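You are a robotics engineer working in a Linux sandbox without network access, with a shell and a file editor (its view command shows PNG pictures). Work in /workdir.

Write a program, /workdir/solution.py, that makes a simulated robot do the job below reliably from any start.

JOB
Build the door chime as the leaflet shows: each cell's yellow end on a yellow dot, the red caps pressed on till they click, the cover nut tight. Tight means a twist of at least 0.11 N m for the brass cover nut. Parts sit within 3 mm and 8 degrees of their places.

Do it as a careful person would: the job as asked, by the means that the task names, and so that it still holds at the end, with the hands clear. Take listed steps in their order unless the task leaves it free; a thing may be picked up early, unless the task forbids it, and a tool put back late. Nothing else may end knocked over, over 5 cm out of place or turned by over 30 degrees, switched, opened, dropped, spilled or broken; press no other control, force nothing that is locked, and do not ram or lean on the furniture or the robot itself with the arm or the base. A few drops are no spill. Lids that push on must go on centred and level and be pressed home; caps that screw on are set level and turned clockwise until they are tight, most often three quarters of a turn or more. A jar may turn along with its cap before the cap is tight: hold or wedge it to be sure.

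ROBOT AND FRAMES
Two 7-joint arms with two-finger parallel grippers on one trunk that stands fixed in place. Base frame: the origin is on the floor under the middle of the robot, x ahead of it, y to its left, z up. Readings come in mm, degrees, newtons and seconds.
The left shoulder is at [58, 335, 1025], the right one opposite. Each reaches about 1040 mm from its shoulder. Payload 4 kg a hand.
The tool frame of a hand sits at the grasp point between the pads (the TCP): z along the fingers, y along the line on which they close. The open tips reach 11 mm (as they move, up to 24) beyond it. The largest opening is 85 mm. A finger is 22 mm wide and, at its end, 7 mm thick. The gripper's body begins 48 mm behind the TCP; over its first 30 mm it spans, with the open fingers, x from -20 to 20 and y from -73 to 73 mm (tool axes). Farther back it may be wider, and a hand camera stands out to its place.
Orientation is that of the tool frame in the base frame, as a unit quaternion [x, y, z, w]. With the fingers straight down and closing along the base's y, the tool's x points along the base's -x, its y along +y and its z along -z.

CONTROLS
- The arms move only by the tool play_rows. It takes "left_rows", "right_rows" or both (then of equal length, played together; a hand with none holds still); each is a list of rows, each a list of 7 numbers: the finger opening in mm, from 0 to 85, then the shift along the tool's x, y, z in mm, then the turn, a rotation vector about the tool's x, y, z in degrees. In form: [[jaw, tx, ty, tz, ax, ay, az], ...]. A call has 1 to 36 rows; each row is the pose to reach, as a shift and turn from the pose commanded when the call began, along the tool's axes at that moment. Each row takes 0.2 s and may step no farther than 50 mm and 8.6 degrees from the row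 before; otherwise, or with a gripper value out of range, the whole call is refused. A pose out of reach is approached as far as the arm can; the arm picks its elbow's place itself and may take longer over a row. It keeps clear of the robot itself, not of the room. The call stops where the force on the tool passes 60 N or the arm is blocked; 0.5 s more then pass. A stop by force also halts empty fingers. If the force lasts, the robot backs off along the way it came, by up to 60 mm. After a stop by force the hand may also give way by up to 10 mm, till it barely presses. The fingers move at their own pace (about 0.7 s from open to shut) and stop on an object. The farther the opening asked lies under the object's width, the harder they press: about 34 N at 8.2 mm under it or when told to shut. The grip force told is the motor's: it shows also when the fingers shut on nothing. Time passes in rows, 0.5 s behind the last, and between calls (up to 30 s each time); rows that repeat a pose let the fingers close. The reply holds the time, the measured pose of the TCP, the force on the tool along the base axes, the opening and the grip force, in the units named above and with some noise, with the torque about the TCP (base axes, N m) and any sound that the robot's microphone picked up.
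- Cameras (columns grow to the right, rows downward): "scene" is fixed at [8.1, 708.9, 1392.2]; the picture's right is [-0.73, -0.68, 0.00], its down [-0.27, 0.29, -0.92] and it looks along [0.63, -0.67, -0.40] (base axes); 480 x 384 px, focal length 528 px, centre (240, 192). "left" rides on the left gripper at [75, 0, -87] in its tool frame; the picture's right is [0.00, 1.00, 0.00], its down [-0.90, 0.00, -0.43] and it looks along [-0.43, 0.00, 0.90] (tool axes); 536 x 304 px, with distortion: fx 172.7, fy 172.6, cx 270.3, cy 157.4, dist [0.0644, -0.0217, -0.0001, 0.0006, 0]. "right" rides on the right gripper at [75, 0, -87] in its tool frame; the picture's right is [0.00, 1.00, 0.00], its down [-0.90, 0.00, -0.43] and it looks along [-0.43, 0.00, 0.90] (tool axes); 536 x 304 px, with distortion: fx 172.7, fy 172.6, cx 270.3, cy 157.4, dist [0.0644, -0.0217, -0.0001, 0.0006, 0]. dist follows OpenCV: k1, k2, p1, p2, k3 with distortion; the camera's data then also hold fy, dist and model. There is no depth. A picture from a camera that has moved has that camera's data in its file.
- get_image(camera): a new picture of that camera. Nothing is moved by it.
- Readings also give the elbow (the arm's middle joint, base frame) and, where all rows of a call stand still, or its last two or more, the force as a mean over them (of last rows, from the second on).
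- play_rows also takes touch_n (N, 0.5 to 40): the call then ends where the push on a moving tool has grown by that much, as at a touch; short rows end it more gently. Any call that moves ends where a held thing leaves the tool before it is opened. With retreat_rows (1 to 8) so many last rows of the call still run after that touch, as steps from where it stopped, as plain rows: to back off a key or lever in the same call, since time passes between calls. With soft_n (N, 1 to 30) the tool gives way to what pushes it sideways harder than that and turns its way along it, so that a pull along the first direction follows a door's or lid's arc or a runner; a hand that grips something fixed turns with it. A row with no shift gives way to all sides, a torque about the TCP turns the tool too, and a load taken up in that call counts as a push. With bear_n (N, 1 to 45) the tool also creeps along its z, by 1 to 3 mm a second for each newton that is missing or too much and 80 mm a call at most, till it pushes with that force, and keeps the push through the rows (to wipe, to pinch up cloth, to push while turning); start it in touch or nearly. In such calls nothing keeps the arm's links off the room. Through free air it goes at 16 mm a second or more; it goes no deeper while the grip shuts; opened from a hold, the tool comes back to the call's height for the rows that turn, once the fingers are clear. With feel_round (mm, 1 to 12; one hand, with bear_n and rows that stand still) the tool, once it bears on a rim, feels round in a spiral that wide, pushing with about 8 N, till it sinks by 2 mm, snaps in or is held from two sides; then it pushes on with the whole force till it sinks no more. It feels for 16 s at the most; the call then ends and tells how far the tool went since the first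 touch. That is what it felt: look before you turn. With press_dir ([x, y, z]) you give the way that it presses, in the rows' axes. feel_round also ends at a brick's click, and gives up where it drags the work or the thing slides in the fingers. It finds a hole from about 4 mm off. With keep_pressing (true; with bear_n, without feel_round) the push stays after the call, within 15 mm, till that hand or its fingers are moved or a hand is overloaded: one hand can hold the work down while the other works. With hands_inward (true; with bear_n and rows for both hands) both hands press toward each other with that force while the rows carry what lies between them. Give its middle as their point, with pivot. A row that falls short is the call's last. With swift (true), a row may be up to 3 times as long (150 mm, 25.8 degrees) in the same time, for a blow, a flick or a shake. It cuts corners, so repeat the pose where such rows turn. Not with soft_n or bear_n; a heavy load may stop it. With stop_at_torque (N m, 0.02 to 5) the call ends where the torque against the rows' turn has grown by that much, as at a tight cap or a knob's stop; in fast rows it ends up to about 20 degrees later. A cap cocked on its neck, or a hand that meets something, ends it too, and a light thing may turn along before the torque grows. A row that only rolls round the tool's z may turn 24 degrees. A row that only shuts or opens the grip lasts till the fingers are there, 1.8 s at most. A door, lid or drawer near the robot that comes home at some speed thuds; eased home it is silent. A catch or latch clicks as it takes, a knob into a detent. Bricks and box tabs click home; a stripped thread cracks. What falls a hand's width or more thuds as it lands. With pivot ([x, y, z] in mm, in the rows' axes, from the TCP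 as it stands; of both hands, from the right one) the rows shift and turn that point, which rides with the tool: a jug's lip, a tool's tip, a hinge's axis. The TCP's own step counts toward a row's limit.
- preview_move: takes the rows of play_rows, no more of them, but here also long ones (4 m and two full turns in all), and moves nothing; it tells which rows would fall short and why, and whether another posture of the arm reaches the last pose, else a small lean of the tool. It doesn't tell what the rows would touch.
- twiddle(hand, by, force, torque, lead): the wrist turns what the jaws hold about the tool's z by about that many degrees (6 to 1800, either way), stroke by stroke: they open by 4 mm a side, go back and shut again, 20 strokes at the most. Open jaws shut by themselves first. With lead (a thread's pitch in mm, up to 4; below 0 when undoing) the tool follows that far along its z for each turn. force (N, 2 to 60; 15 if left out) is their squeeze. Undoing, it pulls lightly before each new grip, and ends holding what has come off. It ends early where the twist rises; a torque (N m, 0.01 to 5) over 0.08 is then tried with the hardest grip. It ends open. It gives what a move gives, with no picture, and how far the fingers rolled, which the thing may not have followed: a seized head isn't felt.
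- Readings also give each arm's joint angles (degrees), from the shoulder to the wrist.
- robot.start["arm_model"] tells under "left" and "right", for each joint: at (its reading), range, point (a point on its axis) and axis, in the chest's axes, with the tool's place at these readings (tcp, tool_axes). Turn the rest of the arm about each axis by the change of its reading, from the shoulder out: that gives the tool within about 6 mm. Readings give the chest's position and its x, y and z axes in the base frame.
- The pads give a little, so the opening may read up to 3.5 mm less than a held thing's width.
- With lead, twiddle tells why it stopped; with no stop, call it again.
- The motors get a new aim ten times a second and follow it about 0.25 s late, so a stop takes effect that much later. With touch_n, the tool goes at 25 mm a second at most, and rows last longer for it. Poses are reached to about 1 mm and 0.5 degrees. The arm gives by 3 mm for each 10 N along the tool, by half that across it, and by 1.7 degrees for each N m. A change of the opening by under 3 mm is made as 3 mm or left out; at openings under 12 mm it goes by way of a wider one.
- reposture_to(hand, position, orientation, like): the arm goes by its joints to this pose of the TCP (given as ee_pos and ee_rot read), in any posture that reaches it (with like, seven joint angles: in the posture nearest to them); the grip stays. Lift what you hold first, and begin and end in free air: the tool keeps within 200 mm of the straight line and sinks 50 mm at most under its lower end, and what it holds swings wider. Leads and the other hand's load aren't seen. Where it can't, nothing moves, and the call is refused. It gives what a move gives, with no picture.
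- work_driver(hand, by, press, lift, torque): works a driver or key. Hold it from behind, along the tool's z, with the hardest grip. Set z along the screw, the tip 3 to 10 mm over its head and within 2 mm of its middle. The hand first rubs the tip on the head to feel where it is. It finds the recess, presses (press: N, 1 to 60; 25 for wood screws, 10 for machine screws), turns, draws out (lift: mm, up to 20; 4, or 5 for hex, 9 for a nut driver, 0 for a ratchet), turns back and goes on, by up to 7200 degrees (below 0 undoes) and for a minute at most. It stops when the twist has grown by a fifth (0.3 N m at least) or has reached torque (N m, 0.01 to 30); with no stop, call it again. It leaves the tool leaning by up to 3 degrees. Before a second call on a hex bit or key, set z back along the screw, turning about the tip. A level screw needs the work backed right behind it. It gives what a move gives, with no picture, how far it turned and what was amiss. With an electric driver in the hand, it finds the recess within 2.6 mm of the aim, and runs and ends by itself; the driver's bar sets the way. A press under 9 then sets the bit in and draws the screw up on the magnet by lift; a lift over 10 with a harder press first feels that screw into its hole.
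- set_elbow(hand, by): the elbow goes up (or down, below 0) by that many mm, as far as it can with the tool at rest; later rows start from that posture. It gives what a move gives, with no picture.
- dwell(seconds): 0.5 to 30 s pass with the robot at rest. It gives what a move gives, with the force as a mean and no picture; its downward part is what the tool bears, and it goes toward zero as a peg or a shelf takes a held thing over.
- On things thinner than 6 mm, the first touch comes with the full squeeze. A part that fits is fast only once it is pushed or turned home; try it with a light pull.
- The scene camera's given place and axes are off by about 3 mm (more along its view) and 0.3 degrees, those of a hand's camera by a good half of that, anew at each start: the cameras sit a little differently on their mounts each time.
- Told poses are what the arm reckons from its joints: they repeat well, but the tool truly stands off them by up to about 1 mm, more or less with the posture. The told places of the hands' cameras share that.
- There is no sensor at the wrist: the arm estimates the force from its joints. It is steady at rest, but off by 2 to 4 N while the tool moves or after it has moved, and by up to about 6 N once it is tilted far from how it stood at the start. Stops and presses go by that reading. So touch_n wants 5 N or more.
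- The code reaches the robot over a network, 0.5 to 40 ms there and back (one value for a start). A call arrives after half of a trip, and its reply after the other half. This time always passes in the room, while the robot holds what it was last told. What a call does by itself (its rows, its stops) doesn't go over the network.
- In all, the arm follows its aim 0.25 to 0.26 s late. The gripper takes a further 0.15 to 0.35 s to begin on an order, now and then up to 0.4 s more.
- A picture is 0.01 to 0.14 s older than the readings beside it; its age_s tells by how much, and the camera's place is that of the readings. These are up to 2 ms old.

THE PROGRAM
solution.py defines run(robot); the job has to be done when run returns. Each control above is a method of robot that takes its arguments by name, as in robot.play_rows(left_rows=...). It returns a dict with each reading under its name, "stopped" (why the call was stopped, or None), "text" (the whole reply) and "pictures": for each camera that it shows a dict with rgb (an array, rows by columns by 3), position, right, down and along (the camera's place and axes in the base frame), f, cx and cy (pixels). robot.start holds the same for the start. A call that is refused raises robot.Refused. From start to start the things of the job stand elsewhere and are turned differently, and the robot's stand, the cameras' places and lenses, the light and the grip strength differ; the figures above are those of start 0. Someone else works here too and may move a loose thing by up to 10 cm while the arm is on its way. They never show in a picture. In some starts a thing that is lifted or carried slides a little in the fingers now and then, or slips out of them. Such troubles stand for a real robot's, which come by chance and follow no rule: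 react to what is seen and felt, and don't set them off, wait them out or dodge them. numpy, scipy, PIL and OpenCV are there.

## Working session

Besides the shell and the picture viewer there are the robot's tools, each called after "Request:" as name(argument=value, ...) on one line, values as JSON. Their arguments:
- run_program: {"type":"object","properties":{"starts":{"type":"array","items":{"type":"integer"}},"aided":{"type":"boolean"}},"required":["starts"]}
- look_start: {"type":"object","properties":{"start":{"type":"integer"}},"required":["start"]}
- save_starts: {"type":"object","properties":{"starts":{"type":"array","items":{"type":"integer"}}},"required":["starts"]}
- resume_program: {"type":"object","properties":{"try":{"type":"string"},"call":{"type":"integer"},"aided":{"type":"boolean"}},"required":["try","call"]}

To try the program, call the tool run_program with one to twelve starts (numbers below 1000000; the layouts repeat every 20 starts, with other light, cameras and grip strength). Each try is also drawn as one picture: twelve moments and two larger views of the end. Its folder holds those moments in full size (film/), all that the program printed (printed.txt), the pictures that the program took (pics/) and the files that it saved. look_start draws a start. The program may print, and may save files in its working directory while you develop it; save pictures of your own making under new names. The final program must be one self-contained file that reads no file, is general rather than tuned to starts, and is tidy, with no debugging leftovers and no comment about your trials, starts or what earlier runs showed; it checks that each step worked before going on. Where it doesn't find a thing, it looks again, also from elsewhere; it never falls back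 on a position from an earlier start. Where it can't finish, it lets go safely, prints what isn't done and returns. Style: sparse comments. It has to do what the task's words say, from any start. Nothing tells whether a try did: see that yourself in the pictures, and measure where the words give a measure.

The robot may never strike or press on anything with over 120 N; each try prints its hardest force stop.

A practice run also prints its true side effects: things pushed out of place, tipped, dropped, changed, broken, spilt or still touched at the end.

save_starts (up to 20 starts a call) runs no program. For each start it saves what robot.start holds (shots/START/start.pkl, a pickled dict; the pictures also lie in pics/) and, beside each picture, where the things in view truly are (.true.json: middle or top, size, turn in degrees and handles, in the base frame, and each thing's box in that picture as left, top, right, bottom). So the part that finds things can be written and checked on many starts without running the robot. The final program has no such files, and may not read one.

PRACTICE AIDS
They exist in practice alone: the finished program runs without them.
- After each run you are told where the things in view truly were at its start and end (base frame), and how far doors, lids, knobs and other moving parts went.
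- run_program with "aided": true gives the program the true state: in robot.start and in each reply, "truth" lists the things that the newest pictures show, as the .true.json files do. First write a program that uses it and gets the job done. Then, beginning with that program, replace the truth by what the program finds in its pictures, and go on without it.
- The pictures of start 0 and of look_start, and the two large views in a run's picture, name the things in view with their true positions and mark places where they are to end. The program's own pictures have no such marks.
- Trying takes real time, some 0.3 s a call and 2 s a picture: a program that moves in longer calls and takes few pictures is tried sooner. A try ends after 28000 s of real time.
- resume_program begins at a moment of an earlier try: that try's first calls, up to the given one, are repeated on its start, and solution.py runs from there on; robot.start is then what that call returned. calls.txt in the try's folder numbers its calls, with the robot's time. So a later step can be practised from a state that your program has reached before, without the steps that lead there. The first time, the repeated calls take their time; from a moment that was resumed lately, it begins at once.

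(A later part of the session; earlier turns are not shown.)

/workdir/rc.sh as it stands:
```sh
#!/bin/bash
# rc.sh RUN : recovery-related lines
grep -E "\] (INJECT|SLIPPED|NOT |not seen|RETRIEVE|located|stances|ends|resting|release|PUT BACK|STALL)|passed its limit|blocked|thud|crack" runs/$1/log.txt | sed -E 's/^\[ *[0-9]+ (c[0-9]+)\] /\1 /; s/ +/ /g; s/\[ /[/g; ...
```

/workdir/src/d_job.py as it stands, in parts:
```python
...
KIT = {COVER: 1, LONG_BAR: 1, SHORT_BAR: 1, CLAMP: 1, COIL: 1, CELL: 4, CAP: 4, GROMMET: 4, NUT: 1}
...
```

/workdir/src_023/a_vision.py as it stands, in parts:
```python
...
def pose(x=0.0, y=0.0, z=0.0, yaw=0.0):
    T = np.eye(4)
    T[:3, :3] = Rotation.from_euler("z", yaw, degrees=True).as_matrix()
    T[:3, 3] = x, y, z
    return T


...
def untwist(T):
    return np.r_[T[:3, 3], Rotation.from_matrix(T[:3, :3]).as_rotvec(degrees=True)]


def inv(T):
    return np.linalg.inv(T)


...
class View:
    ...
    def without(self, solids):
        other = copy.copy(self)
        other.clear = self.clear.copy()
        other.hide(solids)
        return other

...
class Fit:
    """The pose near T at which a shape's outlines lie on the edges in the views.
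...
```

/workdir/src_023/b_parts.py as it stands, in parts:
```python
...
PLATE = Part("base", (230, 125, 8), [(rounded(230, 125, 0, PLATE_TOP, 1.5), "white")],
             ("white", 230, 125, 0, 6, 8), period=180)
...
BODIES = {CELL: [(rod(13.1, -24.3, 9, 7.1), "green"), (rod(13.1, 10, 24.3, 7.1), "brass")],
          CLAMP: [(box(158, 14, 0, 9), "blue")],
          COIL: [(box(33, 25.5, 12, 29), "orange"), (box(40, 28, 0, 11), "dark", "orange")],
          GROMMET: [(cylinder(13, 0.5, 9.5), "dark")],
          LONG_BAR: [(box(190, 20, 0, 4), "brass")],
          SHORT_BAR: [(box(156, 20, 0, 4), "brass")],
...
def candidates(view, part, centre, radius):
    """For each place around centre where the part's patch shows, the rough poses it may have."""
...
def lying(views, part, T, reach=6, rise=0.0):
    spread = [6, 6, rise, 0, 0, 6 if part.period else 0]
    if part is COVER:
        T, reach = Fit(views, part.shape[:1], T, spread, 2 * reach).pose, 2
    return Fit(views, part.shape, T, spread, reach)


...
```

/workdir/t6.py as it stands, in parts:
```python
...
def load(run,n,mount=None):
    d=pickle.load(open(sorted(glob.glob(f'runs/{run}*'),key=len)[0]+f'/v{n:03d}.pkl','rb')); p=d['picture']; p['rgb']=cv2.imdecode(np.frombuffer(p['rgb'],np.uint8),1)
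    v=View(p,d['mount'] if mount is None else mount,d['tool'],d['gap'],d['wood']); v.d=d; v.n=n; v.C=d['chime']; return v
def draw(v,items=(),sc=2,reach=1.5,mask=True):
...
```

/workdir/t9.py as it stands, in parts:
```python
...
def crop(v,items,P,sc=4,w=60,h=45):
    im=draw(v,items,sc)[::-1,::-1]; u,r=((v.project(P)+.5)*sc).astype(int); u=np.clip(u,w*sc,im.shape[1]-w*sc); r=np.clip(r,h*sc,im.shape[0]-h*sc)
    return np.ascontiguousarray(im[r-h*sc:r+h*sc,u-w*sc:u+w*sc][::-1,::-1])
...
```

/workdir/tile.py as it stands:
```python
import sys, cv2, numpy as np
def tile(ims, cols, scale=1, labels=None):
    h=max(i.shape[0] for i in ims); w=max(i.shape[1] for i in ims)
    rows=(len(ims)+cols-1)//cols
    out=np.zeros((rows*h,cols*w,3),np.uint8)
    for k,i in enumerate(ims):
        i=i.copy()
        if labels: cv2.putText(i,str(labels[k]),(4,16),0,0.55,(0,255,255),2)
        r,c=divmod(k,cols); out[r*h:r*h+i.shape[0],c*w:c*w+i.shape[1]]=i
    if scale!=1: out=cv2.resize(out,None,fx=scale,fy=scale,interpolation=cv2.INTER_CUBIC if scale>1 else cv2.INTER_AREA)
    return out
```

```bash
cd /workdir && cat > t30.py <<'EOF'
from t6 import *
v=load('023_start0',1)
for t in v.d['truth']: print({k:(np.round(x,1) if not isinstance(x,(str,dict)) and x is not None else x) for k,x in t.items() if k in('name','centre','size','yaw','tilt')})
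for z in 1024.8-np.array([120,150,90,180]):
    for rough, in candidates(v,PLATE,np.array([480,-70,z]),280):
        f=lying([v],PLATE,rough,8,30); g=lying([v],PLATE,f.pose,4,10)
        print(z,untwist(rough),untwist(g.pose),g.score,g.support,g.sigma)
cv2.imwrite('mine/o.png',tile([draw(v,sc=2,mask=False),draw(load('023_start0',2),sc=2,mask=False)],1))
EOF
python3 t30.py | cut -c1-200; grep -h " mount " runs/02[0-3]*/log.txt | grep right | sed -E 's/ +/ /g' | cut -c1-110 | head -50
```

```text
{'name': 'rubber grommet', 'centre': array([520., 269., 910.]), 'size': array([14., 14., 10.]), 'yaw': np.float64(10.0), 'tilt': np.int64(0)}
{'name': 'green chime cell', 'centre': array([626., 267., 917.]), 'size': array([14., 14., 50.]), 'yaw': np.float64(-90.0), 'tilt': np.int64(90)}
{'name': 'rubber grommet', 'centre': array([568., 309., 910.]), 'size': array([14., 14., 10.]), 'yaw': np.float64(-64.0), 'tilt': np.int64(0)}
{'name': 'green chime cell', 'centre': array([626., 222., 917.]), 'size': array([14., 14., 50.]), 'yaw': np.float64(-90.0), 'tilt': np.int64(90)}
{'name': 'rubber grommet', 'centre': array([483.,  90., 910.]), 'size': array([14., 14., 10.]), 'yaw': np.float64(18.0), 'tilt': np.int64(0)}
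{'name': 'green chime cell', 'centre': array([626., 177., 917.]), 'size': array([14., 14., 50.]), 'yaw': np.float64(-90.0), 'tilt': np.int64(90)}
{'name': 'rubber grommet', 'centre': array([481.,  35., 910.]), 'size': array([14., 14., 10.]), 'yaw': np.float64(32.0), 'tilt': np.int64(0)}
{'name': 'green chime cell', 'centre': array([626., 132., 917.]), 'size': array([14., 14., 50.]), 'yaw': np.float64(-90.0), 'tilt': np.int64(90)}
{'name': 'long tone bar', 'centre': array([ 592., -294.,  919.]), 'size': array([190.,  20.,   4.]), 'yaw': np.float64(-103.0), 'tilt': np.int64(0)}
{'name': 'short tone bar', 'centre': array([ 542., -283.,  919.]), 'size': array([156.,  20.,   4.]), 'yaw': np.float64(-103.0), 'tilt': np.int64(0)}
{'name': 'blue cell clamp', 'centre': array([ 495., -272.,  921.]), 'size': array([158.,  14.,   9.]), 'yaw': np.float64(-103.0), 'tilt': np.int64(0)}
{'name': 'striker coil', 'centre': array([ 663., -235.,  920.]), 'size': array([28., 62., 30.]), 'yaw': np.float64(-175.0), 'tilt': np.int64(0)}
{'name': 'brown chime cover', 'centre': array([ 783., -275.,  930.]), 'size': array([230., 125.,  51.]), 'yaw': np.float64(-90.0), 'tilt': np.int64(0)}
{'name': 'red push cap', 'centre': array([690., 348., 911.]), 'size': array([14., 14., 12.]), 'yaw': np.float64(-69.0), 'tilt': np.int64(0)}
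{'name': 'red push cap', 'centre': array([466., -29., 911.]), 'size': array([14., 14., 12.]), 'yaw': np.float64(54.0), 'tilt': np.int64(0)}
{'name': 'red push cap', 'centre': array([496., 203., 911.]), 'size': array([14., 14., 12.]), 'yaw': np.float64(36.0), 'tilt': np.int64(0)}
904.8 [568.  -26.  904.8   0.    0.   93. ] [579.67 -37.3  895.97   0.     0.    90.17] 0.9083969465648855 119 [0.48 2.68 3.25 0.   0.   0.15]
904.8 [292.  118.  904.8   0.    0.   81. ] [305.01 122.2  883.17  -0.    -0.    87.77] 0.41517857142857145 93 [0.74 0.33 1.21 0.   0.   0.15]
874.8 [596.  -46.  874.8   0.    0.  105. ] [581.99 -37.65 893.17  -0.    -0.    90.17] 0.8931297709923665 117 [0.49 2.67 3.25 0.   0.   0.15]
874.8 [300.  138.  874.8   0.    0.   90. ] [305.09 122.52 882.85  -0.    -0.    87.86] 0.39330543933054396 94 [0.74 0.26 1.18 0.   0.   0.14]
934.8 [548.  -26.  934.8   0.    0.   90. ] [577.93 -37.06 898.09   0.     0.    90.18] 0.9022556390977443 120 [0.48 2.6  3.16 0.   0.   0.15]
934.8 [296.  110.  934.8   0.    0.   84. ] [301.47 107.64 935.04  -0.    -0.    84.27] 0.29842931937172773 57 [0.65 0.37 1.01 0.   0.   0.14]
844.8 [620.  -62.  844.8   0.    0.   66. ] [584.84 -38.01 889.72  -0.    -0.    90.17] 0.9069767441860465 117 [0.5  2.71 3.29 0.   0.   0.15]
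844.8 [284.   94.  844.8   0.    0.  138. ] [280.78 100.64 849.32  -0.     0.   142.85] 0.2236024844720497 36 [0.87 1.05 3.19 0.   0.   0.27]
[ 27 c16] mount right [ 0.36 4.91 -9.36 0.09 -0.08 -0.02] [573.7 -34.68 912.38 0. 0. -90. ] [0.97, 1.0, 0.9402
[ 59 c29] mount right [ 0.22 2.06 -3.35 0.11 -0.06 -0.02] [573.91 -34.62 905.39 -0. -0. -90.02] [0.96710526315
[ 42 c17] mount right [ 1.29 -0.05 -1.98 -0.22 0.13 0.05] [472.35 -85.2 904.3 -0. -0. -90.15] [0.9515570934256
[ 33 c14] mount right [ 1.09 1.18 -1.22 0.17 -0.01 -0. ] [472.34 -86.5 904.4 -0. -0. -90.07] [0.97278911564625
[ 25 c13] mount right [-0.34 2.17 0.22 0.08 0.1 0.09] [473.09 -85.18 904.7 -0. -0. -90.13] [0.9759450171821306
[ 26 c14] mount right [ 0.73 0.47 -2.36 0.13 -0.08 -0.04] [ 472.34 -134.65 904.7 -0. -0. -90.05] [0.9562289562
[ 25 c14] mount right [-0.63 -0.38 -0.92 0.03 0.01 0.02] [422.69 -84.9 904.8 -0. -0. -90.1 ] [0.95517241379310
[ 26 c14] mount right [-0.56 1.65 0.63 -0.02 -0.09 -0.03] [423.28 15.56 904.8 0. 0. -89.79] [0.968965517241379
[ 27 c14] mount right [-1.04 -1.52 0.37 0.06 -0. -0. ] [521.77 14.64 904.5 0. 0. -89.92] [0.9725085910652921, 
[ 27 c13] mount right [-0.51 -0.86 1.4 -0.11 -0.13 -0.06] [523.22 -35.69 904.7 0. 0. -89.9 ] [0.96917808219178
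[ 28 c14] mount right [-0.91 -1.39 6.1 0.04 -0.11 -0.06] [ 423.31 -135.69 904.91 0. 0. -89.89] [0.976744186046
[ 62 c27] mount right [-1.2 -1.23 6.2 0.06 -0.05 -0.01] [ 423.3 -135.75 904.91 0. 0. -89.93] [0.97342192691029
[ 91 c40] mount right [-0.82 -0.91 6.28 0.11 -0.11 -0.03] [ 423.3 -135.77 904.91 0. 0. -89.94] [0.973597359735
[ 30 c15] mount right [-0.85 -0.92 4.61 -0.21 -0.02 -0. ] [523.38 -34.95 904.81 -0. -0. -90.09] [0.97250859106
[ 28 c15] mount right [ 0.4 -0.89 -0.63 0.08 -0.19 -0.11] [473.08 -84.85 904.8 -0. -0. -90.09] [0.972696245733
[ 30 c15] mount right [ 1.12 -0.83 -1.24 0.15 0.06 0.03] [473.69 -84.81 905.1 -0. -0. -90.11] [0.9590443686006
[ 30 c15] mount right [ 1.36 -0.62 -0.15 0. 0. -0.02] [472.66 -85.16 904.2 -0. -0. -90.16] [0.9693877551020408
[ 25 c13] mount right [-0.68 0.3 -2.22 0.01 0.25 0.13] [473.51 -86.35 904.7 -0. -0. -90.32] [0.975609756097561
[ 31 c15] mount right [2.43 0.28 3.57 0.02 0.17 0.06] [472.51 -85.48 904.7 -0. -0. -90.06] [0.9659863945578231
[ 28 c14] mount right [ 1.14 -1.52 1.46 -0.07 -0.04 -0.04] [ 473.04 -136.04 905. 0. 0. -89.91] [0.967532467532
[ 31 c14] mount right [-0.76 2.92 -0.93 -0.09 0.01 0. ] [422.53 -85.42 904.9 0. 0. -89.89] [0.9517241379310345
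[ 26 c14] mount right [ 0.65 2.2 -0.88 0.06 -0.1 -0.06] [524.4 -34.48 905.3 -0. -0. -90.06] [0.965156794425087
[ 27 c14] mount right [ 2.25 2.01 -1.41 0.06 0.24 0.08] [ 422.6 -135.39 904.6 -0. -0. -90.11] [0.9692832764505
[ 25 c13] mount right [ 0.77 0.35 0.71 0.03 -0.5 -0.24] [523.5 14.5 904.9 -0. -0. -90.16] [0.9690721649484536,
[ 24 c14] mount right [ 1.6 0.03 0.7 -0.1 0.03 -0.02] [572.81 -34.93 905.2 -0. -0. -90.08] [0.9475409836065574
[ 24 c14] mount right [ 1.17 -0.08 0.32 -0.07 0.09 0.02] [572.49 -85.52 904.9 0. 0. -89.97] [0.974025974025974
[ 25 c15] mount right [0.38 1.32 2.15 0.01 0.18 0.12] [521.92 14.53 905. -0. -0. -90.07] [0.9793103448275862, 
[ 25 c14] mount right [ 2.79 -1.07 -0.5 0.08 0.01 -0.04] [472.43 -85.63 904.6 -0. -0. -90.06] [0.9662162162162
[ 24 c13] mount right [ 0.38 0.97 1.29 0.15 -0.14 -0.06] [522.65 15.18 904.8 0. 0. -89.99] [0.9791666666666666
[ 27 c15] mount right [-0.33 1.35 2.95 0.15 -0.05 -0.02] [ 472.77 -135.09 904.7 -0. -0. -90.06] [0.97333333333
[ 24 c14] mount right [-1.45 0.09 -2.43 -0.03 -0.11 -0.05] [473.28 14.39 904.6 0. 0. -89.96] [0.96193771626297
[ 23 c13] mount right [0.63 1.27 3.01 0. 0.07 0.03] [571.77 -34.15 904.9 0. 0. -89.81] [0.9710610932475884, 0.
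[ 26 c15] mount right [-0.74 0.57 -0.31 -0.05 0.17 0.07] [473.15 -84.92 905.8 0. 0. -89.86] [0.969178082191780
[ 24 c14] mount right [ 1.49 -1.98 -2.64 -0.01 0.04 0. ] [473.38 -84.79 904.9 -0. -0. -90.02] [0.9725085910652
[ 39 c17] mount right [ 0.85 -1.91 -1.54 -0.11 0.04 0.01] [472.71 -85.78 905. 0. 0. -89.7 ] [0.969178082191780
[ 31 c18] mount right [-0.14 3.55 -7.03 0.06 0.13 0.07] [571.77 -34.56 911.99 0. 0. -89.9 ] [0.970198675496688
[ 27 c15] mount right [ 1.82 -1.01 -0.96 0.13 -0.11 -0.06] [473.82 -84.76 904.9 -0. -0. -90.09] [0.97260273972
[ 25 c13] mount right [-1.04 0.11 -2.52 -0.05 0.29 0.15] [473.65 -86.37 904.6 -0. -0. -90.31] [0.9722222222222
[ 27 c15] mount right [2.57 0.41 3.35 0.02 0.12 0.05] [472.57 -85.45 904.7 -0. -0. -90.08] [0.9761092150170648
[ 28 c14] mount right [ 1.25 -0.97 1.64 0.06 -0.08 -0.07] [ 473.07 -136.04 905.2 0. 0. -89.91] [0.960396039603
[ 27 c14] mount right [-0.49 2.74 -1. -0.08 -0.05 -0.02] [422.56 -85.46 904.9 0. 0. -89.94] [0.954703832752613
[ 24 c13] mount right [-0.67 -0.53 2.15 0.05 0.07 0.06] [423.19 14.31 905.1 -0. -0. -90.01] [0.972508591065292
[ 28 c16] mount right [-1.69 2.7 -1.83 0.03 0.12 0.03] [523.31 15.98 905. 0. 0. -89.94] [0.9755244755244755, 1
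[ 25 c14] mount right [ 1.14 1.6 -1.44 -0.09 -0.2 -0.11] [524.18 -34.56 905.6 0. 0. -89.93] [0.965277777777777
[ 26 c14] mount right [ 2. 1.98 -1.17 0.05 0.29 0.11] [ 422.58 -135.44 904.6 -0. -0. -90.13] [0.97278911564625
```

View /workdir/mine/o.png

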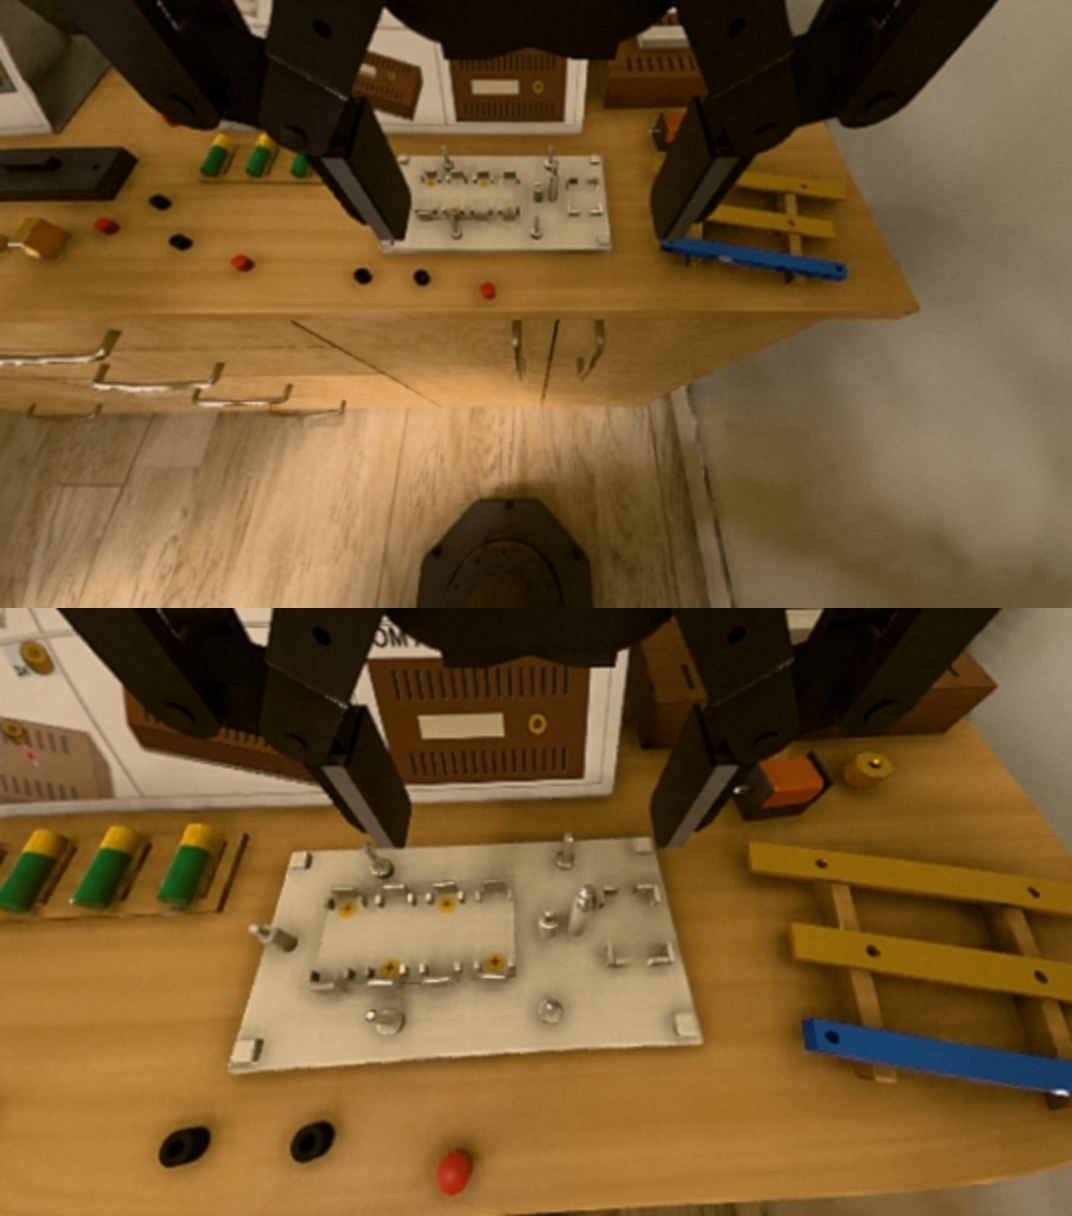

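```bash
cd /workdir && for s in 3 4 5; do echo "== $s"; ./rc.sh 023_start$s 125 | head -75; done
```

```text
== 3
c171 INJECT coil [134.62 20.09 112.71]
c172 SLIPPED coil
c180 located coil 0.41 0.29 93 [479.87 -220.77 913.94] 3.18
c189 located coil 0.45 0.35 113 [479.25 -218.6 923.58] 17.55
c189 resting 3.87 17.55 0.27 0.37 False 0.0
c189 RETRIEVE coil 3.99 26 17.0 0.0 [136.9 5.78 4.39 -11.5 -12.57 98.35]
c195 SLIPPED again
c203 located coil 0.45 0.42 135 [479.22 -221.68 922.69] 21.34
c203 resting 2.99 21.34 -0.74 0.37 True 0.0
c203 RETRIEVE coil 8.56 26 17.0 0.0 [140.21 5.31 3.51 -12.2 -12.03 99.08]
c218 located coil 0.28 0.52 168 [478.56 -220.49 919.23] 2.94
c218 resting -0.48 2.94 -0.0 0.53 True 0.0
c218 RETRIEVE coil 9.46 26 18.5 0.0 [134.37 4.22 -0.46 2.15 2.56 100.]
c224 release 41.57 20.33 [-49.89 -95. 42.21] 133.22 0.0
c224 PUT BACK
c237 located coil 0.22 0.52 166 [374.72 -36.78 920.4] 32.22
c237 resting 0.69 32.22 0.3 0.53 True 0.0
c237 RETRIEVE coil 8.36 26 17.0 0.0 [-49.53 -104.92 1.21 -15. 0.57 -0.09]
c253 located coil 0.24 0.54 175 [374.05 -36.3 918.69] 7.74
c253 resting -1.01 7.74 -0.46 0.56 True 0.0
c307 STALL grommet 0 [-0.14 0.86 19.9] [0.7 0.4 0.]
c330 STALL grommet 0 [-0.31 0.38 19.1] [0.2 0.1 2.]
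c352 STALL grommet 0 [-0. 0.25 20.1] [-0.1 0.7 -0.7]
c368 INJECT long bar [91.75 5.87 98.5]
c369 SLIPPED long bar
c377 located long bar 0.46 0.75 486 [503.16 -116.41 933.39] 17.82
c377 resting 14.69 17.82 -2.31 0.36 False 95.08
c377 RETRIEVE long bar 37.82 20 0.0 0.0 [32.2 29.12 26.75 -14.99 -1.5 0.74]
c383 release 52.18 15.3 [-99.84 -95.09 24.57] 137.63 0.0
c383 PUT BACK
c395 located long bar 0.12 0.71 415 [377.41 13.98 908.42] 27.49
c395 resting 1.72 27.49 1.4 0.83 True 32.0
c403 SLIPPED long bar
c412 located long bar 0.11 0.76 447 [376.43 14.43 907.34] 23.76
c412 resting 0.64 23.76 -0.49 0.84 True 32.0
c438 INJECT short bar [238.68 -33.46 96.]
c439 SLIPPED short bar
c447 located short bar 0.37 0.83 412 [438.02 -322.71 919.44] 1.93
c455 located short bar 0.31 0.67 354 [438.15 -322.23 918.89] 22.72
c455 resting 0.18 22.72 -0.37 0.8 True 0.0
c464 SLIPPED short bar
c472 located short bar 0.35 0.54 296 [440.98 -86.66 933.53] 30.93
c472 resting 14.82 30.93 -12.95 0.22 False 248.0
c472 RETRIEVE short bar 19.11 20 -1.5 -39.0 [2.35 -34.63 26.92 -14.95 9.52 1.1]
c478 release 34.86 25.25 [-139.58 -94.99 24.54] 140.67 0.0
c478 PUT BACK
c490 located short bar 0.15 0.86 434 [378.03 15.49 907.58] 16.64
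c490 resting 0.87 16.64 -0.1 0.94 True 32.0
c517 INJECT cap [-127. -33.33 98.33]
c518 SLIPPED cap
c526 stances 0.81 0.59
c526 ends [np.float64(-0.030657540559845105), np.float64(0.0)]
c526 located cap 0.45 0.81 64 [449.44 26.33 918.55] 0.87
c534 stances 0.93 0.69
c534 ends [np.float64(-0.032653922782500344), np.float64(0.0)]
c534 located cap 0.73 0.93 78 [449.31 26.24 918.6] 0.5
c534 resting 7.9 0.5 0.06 0.21 False 120.0
c534 RETRIEVE cap 1.09 14.0 1.5 0.0 [-109.87 -25.03 7.9 0.3 -0.5 105.48]
c539 SLIPPED again
c548 stances 0.95 0.66
c548 ends [np.float64(-0.037058543692293305), np.float64(0.0)]
c548 located cap 0.73 0.95 80 [450.2 27.6 918.68] 0.4
c548 resting 7.98 0.4 -0.01 0.25 False 120.0
c548 RETRIEVE cap 0.69 14.0 1.5 0.0 [-111.51 -25.77 7.98 0.21 0.37 75.58]
c554 release 18.7 45.13 [-175. -54.93 26.01] 49.79 0.0
c554 PUT BACK
c566 stances 1.0 0.73
c566 ends [np.float64(-0.030554640022972004), np.float64(0.0)]
c566 located cap 0.68 1.0 80 [418.36 89.66 910.57] 0.63
c566 resting -0.13 0.63 -0.06 1.0 True 0.0
c569 not seen
c619 INJECT cap [-235.99 -61.26 97.54]
c620 SLIPPED cap
c628 stances 0.81 0.58
c628 ends [np.float64(-0.028675404619469217), np.float64(0.0)]
== 4
c94 l at [-44.19 0.65 49.4] yaw 180 tilt 0.5  F [-0.3 0.3 1.9] gap 0.0 15.4 stopped in row 3 (left hand): the force on the to
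c152 INJECT clamp [114.64 -32.11 98.7]
c153 SLIPPED clamp
c161 located clamp 0.39 0.8 402 [439.22 -248.23 922.88] 38.97
c169 located clamp 0.35 0.83 432 [438.54 -248.64 922.48] 39.34
c169 resting 0.78 39.34 -2.31 0.6 False 0.0
c169 RETRIEVE clamp 7.68 14.0 1.5 0.0 [115.55 -35.2 12.93 14.95 -2.11 -3.13]
c183 located clamp 0.36 0.69 362 [444.2 -248.13 922.45] 46.07
c183 resting 0.74 46.07 3.26 0.64 False 0.0
c183 RETRIEVE clamp 10.42 9 7.0 -19.75 [112.58 -34.22 10.49 -15.03 -2.15 -1.83]
c198 located clamp 0.37 0.86 451 [438.02 -248.51 922.54] 36.79
c198 resting 0.84 36.79 -2.44 0.63 False 0.0
c198 RETRIEVE clamp 15.79 14.0 3.0 0.0 [113.02 -34.71 13. -3.35 -23.04 175.57]
c212 located clamp 0.35 0.77 400 [442.8 -248.47 923.23] 42.94
c212 resting 1.52 42.94 -2.32 0.59 False 0.0
c212 RETRIEVE clamp 15.16 14.0 1.5 -19.75 [115.18 -29.76 13.68 14.99 -1.71 -0.09]
c226 located clamp 0.37 0.79 413 [449.04 -248.78 922.92] 40.3
c226 resting 1.21 40.3 -2.17 0.61 False 0.0
c226 RETRIEVE clamp 11.92 14.0 1.5 0.0 [113.4 -30.41 13.37 -2.55 -23.44 178.15]
c240 located clamp 0.36 0.71 373 [452.98 -248.63 922.69] 42.1
c240 resting 0.98 42.1 -2.2 0.6 False 0.0
c240 RETRIEVE clamp 10.83 14.0 1.5 -19.75 [115.3 -30.8 13.14 14.98 -1.78 -1.22]
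c245 release 70.64 12.19 [-255.25 -95.02 25.96] 324.77 0.0
c245 PUT BACK
c258 located clamp 0.33 0.91 459 [377.93 137.88 912.47] 32.97
c258 resting 2.76 32.97 -0.41 0.76 True 118.89
c258 RETRIEVE clamp 21.61 14.0 4.5 19.75 [-274.09 -89.92 2.92 15. -0.05 -2.65]
c272 located clamp 0.32 0.9 455 [383.51 138.03 912.42] 32.33
c272 resting 2.72 32.33 0.03 0.74 True 120.0
c272 RETRIEVE clamp 25.8 14.0 3.0 19.75 [-274. -84.34 2.87 15. -0.23 -1.91]
c287 located clamp 0.33 0.86 431 [387.86 138.25 912.41] 33.71
c287 resting 2.7 33.71 0.08 0.71 True 120.0
c287 RETRIEVE clamp 27.8 14.0 3.0 -19.75 [-274.05 -79.99 2.86 -0.28 -23.37 177.52]
c301 located clamp 0.33 0.92 465 [396.53 139.1 912.73] 37.12
c301 resting 3.02 37.12 0.27 0.72 True 120.0
c301 RETRIEVE clamp 21.06 14.0 1.5 19.75 [-274.57 -71.28 3.18 15. 0.09 -0.84]
c306 release 62.25 12.19 [-255.11 -95.03 25.83] 144.76 0.0
c306 PUT BACK
c318 located clamp 0.34 0.87 439 [376.66 139.01 912.37] 33.41
c318 resting 2.66 33.41 -0.02 0.75 True 75.48
c333 STALL clamp 0 [-0.54 0.1 2.98] [0.7 0.6 1.7]
c335 STALL clamp 1 [0.47 0.26 2.88] [1.5 -0.5 1.4]
c337 STALL clamp 2 [0.57 0.16 2.68] [-0.1 0.2 13.5]
c361 INJECT coil [56.03 34.43 112.77]
c362 SLIPPED coil
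c370 located coil 0.43 0.4 133 [510.54 -205.91 931.35] 10.86
c378 located coil 0.39 0.33 106 [511.17 -204.72 931.49] 29.11
c378 resting 11.28 29.11 -1.02 0.21 False 120.0
c378 RETRIEVE coil 8.36 26 18.5 0.0 [70.14 31.69 11.8 15.08 3.09 37.39]
c392 located coil 0.38 0.38 121 [513.87 -204.97 930.77] 35.46
c392 resting 10.56 35.46 1.43 0.19 False 87.02
c392 RETRIEVE coil 13.81 26 20.0 0.0 [69.76 33.03 11.09 15.33 2.24 36.64]
c407 located coil 0.39 0.34 110 [515.17 -204.76 931.01] 36.1
c407 resting 10.81 36.1 -1.3 0.21 False 72.23
c407 RETRIEVE coil 21.02 26 18.5 0.0 [70.1 33.41 11.33 -2.96 19.86 -143.5]
c412 SLIPPED again
c420 located coil 0.39 0.32 104 [516.01 -204.87 930.99] 25.28
c420 resting 10.79 25.28 -0.95 0.22 False 103.07
c420 RETRIEVE coil 25.61 26 20.0 3.0 [72.18 32.24 11.31 15.08 2.74 33.95]
c425 SLIPPED again
c433 located coil 0.39 0.36 113 [517.52 -204.41 931.39] 37.95
c433 resting 11.19 37.95 1.19 0.22 False 44.57
c433 RETRIEVE coil 20.79 26 18.5 0.0 [70.32 33.2 11.71 15.21 2.32 34.04]
c448 located coil 0.38 0.31 100 [519.57 -204.31 931.18] 35.44
c448 resting 10.98 35.44 1.97 0.23 False 56.17
c448 RETRIEVE coil 20.54 26 20.0 3.0 [71.5 33.8 11.52 15.62 0.77 33.07]
c463 located coil 0.39 0.33 105 [521.38 -204.24 931.37] 36.32
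c463 resting 11.16 36.32 0.5 0.19 False 96.61
c463 RETRIEVE coil 24.6 26 18.5 0.0 [71.34 33.71 11.68 14.84 3.5 33.54]
c478 located coil 0.4 0.31 101 [523.18 -203.41 932.2] 31.94
c478 resting 11.99 31.94 -0.52 0.22 False 92.87
c478 RETRIEVE coil 24.89 26 18.5 0.0 [71.15 34.12 12.51 -4.39 19.61 -146.19]
c492 located coil 0.39 0.36 116 [524.2 -202.81 931.29] 35.15
c492 resting 11.08 35.15 0.89 0.19 False 104.17
c492 RETRIEVE coil 19.53 26 18.5 0.0 [72.89 33.22 11.6 15.05 2.79 33.44]
== 5
c52 INJECT cell [-167.58 52.69 99.4]
c53 SLIPPED cell
c61 located cell 0.64 0.7 141 [473.12 83.47 916.61] 1.06
c69 located cell 0.68 0.67 132 [472.99 83.63 916.91] 2.24
c69 resting -0.38 2.24 0.97 0.69 True 0.0
c119 INJECT cell [-183.69 46.07 99.44]
c120 SLIPPED cell
c128 located cell 0.45 0.69 85 [479.76 133.89 921.18] 1.41
c136 located cell 0.72 0.76 152 [480.42 134.45 919.66] 2.73
c136 resting 2.37 2.73 -1.19 0.6 True 0.0
c164 INJECT cell [-109.39 2.71 99.87]
c165 SLIPPED cell
c173 located cell 0.69 0.78 156 [459.17 48.99 911.69] 0.82
c181 located cell 0.67 0.66 126 [459.58 48.79 911.74] 1.33
c181 resting -0.16 1.33 0.58 0.65 True 120.0
c181 RETRIEVE cell 24.2 14.2 8.0 0.0 [-132.29 38.37 -0.26 -1.22 0.88 97.8]
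c195 located cell 0.61 0.52 99 [461.61 40.16 911.39] 0.09
c195 resting -0.5 0.09 0.01 0.51 True 120.0
c195 RETRIEVE cell 27.02 14.2 9.5 -6.25 [-123.7 40.51 -0.6 0.05 0.08 91.94]
c210 located cell 0.6 0.67 129 [462.97 39.53 911.73] 2.83
c210 resting -0.17 2.83 1.23 0.68 True 120.0
c210 RETRIEVE cell 34.06 14.2 8.0 18.75 [-123.41 42.05 -0.26 -2.11 -2.32 -88.97]
c214 l at [-121.83 24.1 38.9] yaw -179 tilt 2.6  F [-2. 0.21 5.8] gap 6.0 0.0 stopped in row 3 (left hand): the force on the 
c224 located cell 0.65 0.75 146 [464.19 53.27 912.22] 2.43
c224 resting 0.33 2.43 1.05 0.78 True 0.0
c252 INJECT clamp [57.13 -15.49 99.49]
c253 SLIPPED clamp
c262 located clamp 0.4 0.77 399 [397.68 -151.44 931.06] 42.38
c270 located clamp 0.36 0.62 319 [397.36 -152.34 928.63] 72.07
c270 resting 7.24 72.07 -13.98 0.39 False 120.0
c270 RETRIEVE clamp 9.98 9 7.0 19.75 [65.83 -26.14 17.08 -13.62 11.93 -12.8]
c284 located clamp 0.44 0.83 441 [392.43 -150.84 928.72] 37.26
c284 resting 7.32 37.26 -12.95 0.48 False 120.0
c284 RETRIEVE clamp 9.12 14.0 1.5 0.0 [65.18 -28.84 19.53 15.75 8.05 -11.2]
c299 located clamp 0.48 0.83 438 [397.38 -151.28 928.25] 38.84
c299 resting 6.85 38.84 -12.66 0.45 False 120.0
c299 RETRIEVE clamp 16.9 14.0 1.5 0.0 [65.09 -27.49 19.06 15.87 7.6 -12.95]
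c305 release 64.48 11.64 [-50.3 -94.98 25.99] 137.96 0.0
c305 PUT BACK
c317 located clamp 0.23 0.56 273 [326.77 -37. 911.03] 91.78
c317 resting 1.64 91.78 0.63 0.77 True 0.0
c317 RETRIEVE clamp 11.58 9 7.0 19.75 [-49.8 -97.15 -0.86 1.77 -0.48 -1.33]
c332 located clamp 0.24 0.93 461 [326.24 -35.76 911.51] 40.4
c332 resting 2.11 40.4 -0.58 0.84 True 0.0
c332 RETRIEVE clamp 25.32 14.0 4.5 0.0 [-50.75 -96.64 2.26 15. -0.55 -0.94]
c347 located clamp 0.26 0.95 473 [336.9 -35.8 912.23] 34.26
c347 resting 2.83 34.26 0.15 0.77 True 0.0
c392 INJECT grommet [-74.18 -18.98 98.86]
c393 SLIPPED grommet
c401 stances 0.44 0.43
c401 located grommet 0.47 0.44 39 [401.33 -24.96 926.71] 0.47
c404 not seen
c466 l at [-470.51 263.91 97.8] yaw 75 tilt 12.0  F [-0.54 -5.29 0.6] gap 24.0 0.0 stopped in row 20 (left hand): the arm was
```

```bash
cd /workdir && for s in 7 8 9 1 6; do echo "== $s"; ./rc.sh 023_start$s 115 | head -48; done
```

```text
== 7
c120 INJECT cell [-183.69 13.37 99.73]
c121 SLIPPED cell
c130 located cell 0.64 0.93 183 [528.65 192.42 911.55] 1.02
c130 resting -0.25 1.02 0.44 0.94 True 0.0
c160 INJECT clamp [222.83 -79.76 73.6]
c161 SLIPPED clamp
c169 located clamp 0.37 0.82 420 [442.66 -204.02 924.8] 35.7
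c177 located clamp 0.33 0.89 462 [442.64 -204.9 924.83] 37.13
c177 resting 3.34 37.13 0.04 0.75 True 0.0
c204 NOT IN coil
c204 PUT BACK
c216 located coil 0.27 0.57 183 [600.98 -274.18 919.19] 1.91
c216 resting -0.8 1.91 -0.02 0.57 True 0.0
c225 NOT IN coil
c225 PUT BACK
c238 located coil 0.27 0.53 170 [601.17 -274.27 920.08] 5.23
c238 resting 0.08 5.23 0.14 0.55 True 0.0
c252 STALL coil 0 [0.24 -0.01 5.5] [-0.7 1. -2.7]
c267 INJECT grommet [15.24 -93.73 97.15]
c268 SLIPPED grommet
c276 stances 0.62 0.95
c276 located grommet 0.34 0.95 62 [444.17 70.07 911.78] 88.26
c284 stances 0.72 1.0
c284 located grommet 0.5 1.0 74 [444.12 70.21 911.46] 89.74
c284 resting 1.46 89.74 -0.0 0.64 True 120.0
c284 RETRIEVE grommet 67.1 14 8.5 -7 [-51.21 -78.24 -0.54 0.21 0.2 -82.66]
c290 release 34.23 25.82 [100.06 -95. 28.45] 124.02 58.0
c290 PUT BACK
c303 stances 1.0 0.72
c303 located grommet 0.57 1.0 76 [428.46 -67.66 909.83] 0.11
c303 resting -0.16 0.11 0.0 1.0 True 0.0
c353 INJECT grommet [-350.04 50.48 97.33]
c354 SLIPPED grommet
c362 stances 1.0 0.71
c362 located grommet 0.4 1.0 68 [477.74 320.82 910.03] 1.66
c370 stances 1.0 0.84
c370 located grommet 0.51 1.0 76 [477.78 320.65 909.46] 0.19
c370 resting -0.24 0.19 -0.0 1.0 True 0.0
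c420 INJECT long bar [147.03 11.23 97.5]
c421 SLIPPED long bar
c430 located long bar 0.38 0.83 428 [558.6 -141. 919.56] 8.46
c438 located long bar 0.31 0.79 475 [558.84 -140.71 919.84] 14.71
c438 resting 0.84 14.71 -0.64 0.72 False 0.0
c438 RETRIEVE long bar 14.64 20 -1.5 0.0 [161.57 34.3 12.91 4.51 20.11 156.62]
c444 release 94.2 13.29 [-150.07 -95.01 24.55] 143.46 0.0
c444 PUT BACK
c516 located long bar 0.14 0.9 365 [426.45 166.87 907.74] 15.13
c588 located long bar 0.17 0.88 441 [426.39 158.61 907.7] 15.93
== 8
c128 SLIPPED cell
c136 located cell 0.7 0.77 158 [523.99 -45.44 923.73] 2.57
c136 resting 6.63 2.57 1.12 0.41 False 120.0
c136 RETRIEVE cell 35.98 14.2 3.5 6.25 [10.91 -1.11 11.04 -2.01 2.01 89.23]
c141 release 20.33 47.2 [-280.5 -53.21 28.55] 84.26 0.0
c141 PUT BACK
c155 located cell 0.72 0.84 180 [467.91 241.27 934.55] 4.18
c155 resting 17.45 4.18 1.82 0.34 True 0.0
c155 RETRIEVE cell 5.14 14.2 3.5 0.0 [-275.28 -57.16 21.87 -5.9 0.91 161.46]
c161 release 20.33 47.2 [-275.37 -54.88 27.83] 84.99 0.0
c161 PUT BACK
c162 SLIPPED again
c170 located cell 0.72 0.83 177 [470.49 240.67 934.37] 3.3
c170 resting 17.27 3.3 1.44 0.31 True 0.0
c170 RETRIEVE cell 5.51 14.2 3.5 0.0 [-274.79 -54.53 21.68 -4.69 0.62 162.2]
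c176 release 20.33 47.2 [-274.79 -55.07 27.96] 85.07 0.0
c176 PUT BACK
c190 located cell 0.72 0.83 178 [467.49 240.71 934.32] 3.21
c190 resting 17.22 3.21 1.4 0.32 True 0.0
c190 RETRIEVE cell 14.29 14.2 3.5 6.25 [-274.83 -57.54 21.63 -4.55 0.68 161.96]
c196 release 20.33 47.2 [-280.83 -53.11 28.16] 84.21 0.0
c196 PUT BACK
c210 located cell 0.71 0.82 176 [441.63 248.3 932.91] 1.75
c210 resting 15.81 1.75 -0.76 0.19 True 0.0
c210 RETRIEVE cell 12.34 14.2 5.0 0.0 [-282.59 -83.35 20.22 -2.47 0.39 162.3]
c216 release 20.33 47.2 [-274.58 -55.14 30.09] 85.1 0.0
c216 PUT BACK
c230 located cell 0.73 0.83 177 [496.19 232.43 933.78] 3.85
c230 resting 16.68 3.85 1.68 0.29 True 0.0
c230 RETRIEVE cell 9.15 14.2 3.5 0.0 [-266.49 -28.85 21.1 -0.57 -3.82 -17.07]
c235 release 20.33 47.2 [-275.02 -54.99 28.17] 85.04 0.0
c235 PUT BACK
c250 located cell 0.75 0.78 170 [524.12 224.27 932.49] 2.06
c250 resting 15.39 2.06 -0.9 0.25 True 0.0
c250 RETRIEVE cell 17.99 14.2 5.0 0.0 [-258.56 -0.86 19.8 -0.33 -2.04 -18.44]
c255 release 20.33 47.2 [-274.57 -55.14 30.14] 85.1 0.0
c255 PUT BACK
c270 located cell 0.74 0.8 172 [506.15 225.13 932.97] 1.08
c270 resting 15.87 1.08 0.47 0.33 True 0.0
c270 RETRIEVE cell 12.42 14.2 3.5 6.25 [-259.52 -18.79 20.27 -1.5 0.29 158.52]
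c276 release 20.33 47.2 [-280.61 -53.18 28.05] 84.24 0.0
c276 PUT BACK
c290 located cell 0.74 0.78 168 [518.75 223.5 933.03] 1.21
c290 resting 15.93 1.21 0.53 0.32 True 0.0
c290 RETRIEVE cell 6.53 14.2 3.5 -12.5 [-257.88 -6.2 20.33 -1.71 0.29 161.44]
c305 located cell 0.72 0.69 142 [440.92 247.53 933.59] 0.51
c313 located cell 0.73 0.77 164 [441.2 246.99 933.02] 1.85
c313 resting 15.92 1.85 -0.81 0.23 True 0.0
== 9
c166 INJECT coil [178.1 42.84 112.47]
c167 SLIPPED coil
c175 located coil 0.41 0.31 86 [508.28 -244.19 919.69] 47.64
c183 located coil 0.23 0.38 96 [509.65 -245.19 919.04] 53.97
c210 located coil 0.23 0.38 96 [509.39 -245.53 918.23] 56.26
c235 located coil 0.23 0.36 93 [508.89 -245.49 919.15] 56.44
c250 not seen
c252 not seen
== 1
c75 INJECT cell [-250.38 44.88 72.69]
c76 SLIPPED cell
c84 located cell 0.72 0.86 173 [516.61 166.84 916.25] 0.13
c84 resting -0.65 0.13 0.06 0.81 True 0.0
c160 INJECT clamp [141.09 -41.75 99.02]
c161 SLIPPED clamp
c169 located clamp 0.37 0.71 359 [432.8 -218.45 921.85] 41.82
c177 located clamp 0.35 0.73 377 [432.72 -218.44 921.38] 42.09
c177 resting -0.02 42.09 1.64 0.64 False 0.0
c177 RETRIEVE clamp 9.36 14.0 3.0 0.0 [134.87 -39.71 12.13 14.97 -1.55 -2.6]
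c182 release 44.11 18.9 [75.1 -95. 27.3] 118.74 0.0
c182 PUT BACK
c194 located clamp 0.25 0.54 266 [378.38 -161.08 911.34] 88.59
c194 resting 1.94 88.59 -0.6 0.8 True 0.0
c194 RETRIEVE clamp 14.39 9 7.0 0.0 [77.18 -95.97 -0.56 1.41 -0.44 -0.27]
c209 located clamp 0.25 0.53 259 [378.71 -163.09 911.89] 91.99
c209 resting 2.49 91.99 -0.61 0.74 True 0.0
c209 RETRIEVE clamp 6.0 9 7.0 0.0 [79.14 -95.89 -0.01 1.99 -0.45 -0.31]
c224 located clamp 0.25 0.94 467 [383.34 -160.01 911.57] 33.76
c224 resting 2.17 33.76 -0.28 0.77 True 0.0
c257 STALL coil 0 [0.13 -0.29 6.1] [-0.1 -1.1 1.5]
c291 INJECT grommet [-207.84 -31.66 97.53]
c292 SLIPPED grommet
c300 stances 0.53 0.95
c300 located grommet 0.33 0.95 79 [454.85 122.36 910.95] 89.44
c308 stances 0.72 1.0
c308 located grommet 0.33 1.0 74 [454.6 122.28 910.92] 89.03
c308 resting 1.01 89.03 -0.01 0.68 True 0.0
c308 RETRIEVE grommet 3.57 14 2.5 -4 [-203.73 -19.11 -0.99 0.79 -0.79 102.08]
c313 release 29.74 30.66 [-205.09 -35. 22.53] 140.16 58.0
c313 PUT BACK
c326 stances 0.99 0.78
c326 located grommet 0.44 0.99 75 [440.06 130.46 909.22] 0.49
c326 resting -0.68 0.49 0.06 0.97 True 0.0
c360 STALL grommet 0 [0.05 -0.07 19.5] [0.6 -0.3 0.9]
c528 INJECT cover [246.92 67.65 136.9]
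c529 SLIPPED cover
c537 located cover 0.41 0.94 2835 [545.58 -333.42 935.8] 5.63
c545 located cover 0.43 0.94 2984 [545.53 -333.33 936.09] 5.59
c545 resting 5.69 5.59 -0.54 0.43 True 0.0
c545 RETRIEVE cover 4.3 24 41.0 -5 [253.35 68.14 5.81 -5.59 0.03 4.8]
c550 PUT BACK
c562 located cover 0.29 0.69 1556 [689.25 -332.06 929.65] 0.3
c562 resting -0.75 0.3 -0.57 0.88 True 0.0
== 6
c51 INJECT cell [-167.57 44.58 99.25]
c52 SLIPPED cell
c60 located cell 0.68 0.77 164 [467.81 181.73 916.89] 0.52
c68 located cell 0.68 0.71 142 [467.93 181.78 917.22] 1.93
c68 resting -0.78 1.93 0.84 0.69 True 0.0
c164 INJECT clamp [115.47 -20.13 99.14]
c165 SLIPPED clamp
c173 located clamp 0.35 0.78 363 [402.68 -98.4 926.95] 36.33
c181 located clamp 0.45 0.79 413 [402.75 -98.89 926.89] 37.82
c181 resting 5.29 37.82 -14.66 0.51 False 0.0
c181 RETRIEVE clamp 9.21 14.0 3.0 0.0 [114.25 -19.62 17.52 14.81 10.84 0.18]
c195 located clamp 0.43 0.73 383 [413.94 -97.97 923.46] 50.94
c195 resting 1.85 50.94 -13.78 0.49 False 0.0
c195 RETRIEVE clamp 10.29 9 7.0 -19.75 [110.92 -11.41 11.69 -15.18 9.66 3.77]
c210 located clamp 0.42 0.75 389 [414.75 -98.24 924.4] 43.5
c210 resting 2.8 43.5 -13.56 0.49 False 0.0
c210 RETRIEVE clamp 9.57 14.0 3.0 0.0 [111.54 -8.17 15.02 14.71 10.2 1.55]
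c225 located clamp 0.45 0.74 391 [418.76 -88.43 923.54] 28.62
c225 resting 1.94 28.62 11.33 0.49 False 0.0
c225 RETRIEVE clamp 14.93 14.0 1.5 -19.75 [102.6 -9.41 14.14 -15.37 7.45 6.71]
c231 release 83.62 8.25 [180.95 -88.74 25.86] 139.38 0.0
c231 PUT BACK
c243 located clamp 0.34 0.91 455 [325.92 -194.19 911.31] 35.81
c243 resting 1.71 35.81 -0.05 0.84 True 0.0
c275 STALL coil 0 [-0.4 -0.88 5.3] [-1. -0.3 -0.1]
c309 INJECT grommet [110.06 -96.9 67.28]
c310 SLIPPED grommet
c318 stances 1.0 0.75
c318 located grommet 0.52 1.0 82 [332.66 -94.91 909.19] 0.61
c326 stances 1.0 0.78
c326 located grommet 0.55 1.0 76 [332.8 -94.77 909.02] 0.38
c326 resting -1.08 0.38 -0.04 0.99 True 0.0
c359 STALL grommet 0 [-0.34 0.46 18.1] [-1.7 -1.1 0.5]
c421 INJECT short bar [178.01 3.3 97.33]
c422 SLIPPED short bar
c430 located short bar 0.36 0.73 368 [432.48 -134.03 934.19] 15.29
c438 located short bar 0.44 0.75 406 [432.58 -134.08 933.48] 14.31
c438 resting 14.37 14.31 16.5 0.3 False 0.0
c438 RETRIEVE short bar 8.64 20 -1.5 0.0 [149.65 2.53 26.43 7.45 12.21 -0.55]
c443 release 35.61 24.6 [-50.48 -95.02 24.56] 145.97 0.0
c443 PUT BACK
c455 located short bar 0.17 0.64 321 [328.67 65.37 907.29] 19.11
c455 resting 0.19 19.11 0.07 0.56 True 32.0
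c588 INJECT nut [65.98 -97.14 99.72]
c589 SLIPPED nut
```

```bash
cd /workdir && cat > t31.py <<'EOF'
from t6 import *
import os
NAMES={'cell':'green chime cell','clamp':'blue cell clamp','coil':'striker coil','grommet':'rubber grommet','long bar':'long tone bar','short bar':'short tone bar','cap':'red push cap','cover':'brown chime cover','nut':'brass cover nut'}
def case(f):
    run=f.split('/')[1]; name,n,solids,centre,radius=pickle.load(open(f,'rb'))
    part=next(p for p in KIT if p.name==name)
    vs=[load(run,n+k).without(solids) for k in range(4)]
    tr=[t for v in vs for t in (v.d['truth'] or []) if t['name']==NAMES[name]]
    return run,n,part,vs,centre,radius,tr
if __name__=='__main__':
    f=sys.argv[1]; run,n,part,vs,centre,radius,tr=case(f); print(tr[0]); print({t['name'] for t in vs[0].d['truth']})
EOF
ls runs/023_start7/i*.pkl | tr '\n' ' '; ls runs/023*/i*.pkl | wc -l; python3 t31.py $(ls runs/023_start7/i*.pkl | sed -n 3p); nproc
```

```text
runs/023_start7/i026.pkl runs/023_start7/i033.pkl runs/023_start7/i037.pkl runs/023_start7/i045.pkl runs/023_start7/i051.pkl runs/023_start7/i058.pkl runs/023_start7/i062.pkl runs/023_start7/i066.pkl runs/023_start7/i075.pkl runs/023_start7/i079.pkl runs/023_start7/i088.pkl runs/023_start7/i092.pkl runs/023_start7/i096.pkl runs/023_start7/i109.pkl runs/023_start7/i113.pkl runs/023_start7/i117.pkl runs/023_start7/i121.pkl runs/023_start7/i125.pkl runs/023_start7/i129.pkl runs/023_start7/i142.pkl runs/023_start7/i146.pkl runs/023_start7/i150.pkl runs/023_start7/i154.pkl runs/023_start7/i158.pkl runs/023_start7/i162.pkl runs/023_start7/i175.pkl runs/023_start7/i179.pkl runs/023_start7/i183.pkl runs/023_start7/i187.pkl runs/023_start7/i191.pkl runs/023_start7/i195.pkl runs/023_start7/i199.pkl 191
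{'name': 'blue cell clamp', 'centre': [442.0, -206.0, 921.0], 'size': [158.0, 14.0, 9.0], 'yaw': -95.0, 'tilt': 0, 'foot_top_z': [917.0, 926.0]}
{'short tone bar', 'green chime cell', 'rubber grommet', 'brown chime cover', 'red push cap', 'long tone bar', 'blue cell clamp', 'striker coil'}
2
```

```bash
cd /workdir && cat > t32.py <<'EOF'
from t31 import *
from t9 import crop
run,n,part,vs,centre,radius,tr=case(sys.argv[1]); t=tr[0]; print(t)
T=pose(t['centre'][0],t['centre'][1],t['foot_top_z'][0],t['yaw']+(90 if t['size'][1]>t['size'][0] else 0))
shape=[(BODIES[part][0][0],part.shape[0][1])]
f=Fit(vs,shape,T,[3,3,2,0,0,2],3); print(f.score,f.swell,untwist(inv(T)@f.pose))
cv2.imwrite('mine/o.png',tile([crop(v,[(shape,f.pose)],np.array(t['centre']),sc=4,w=100,h=75) for v in vs],2))
EOF
python3 t32.py runs/023_start7/i037.pkl
```

```text
{'name': 'blue cell clamp', 'centre': [442.0, -206.0, 921.0], 'size': [158.0, 14.0, 9.0], 'yaw': -95.0, 'tilt': 0, 'foot_top_z': [917.0, 926.0]}
0.7766990291262136 -0.2585150427648182 [-1.36  0.62  0.55  0.    0.    0.08]
```

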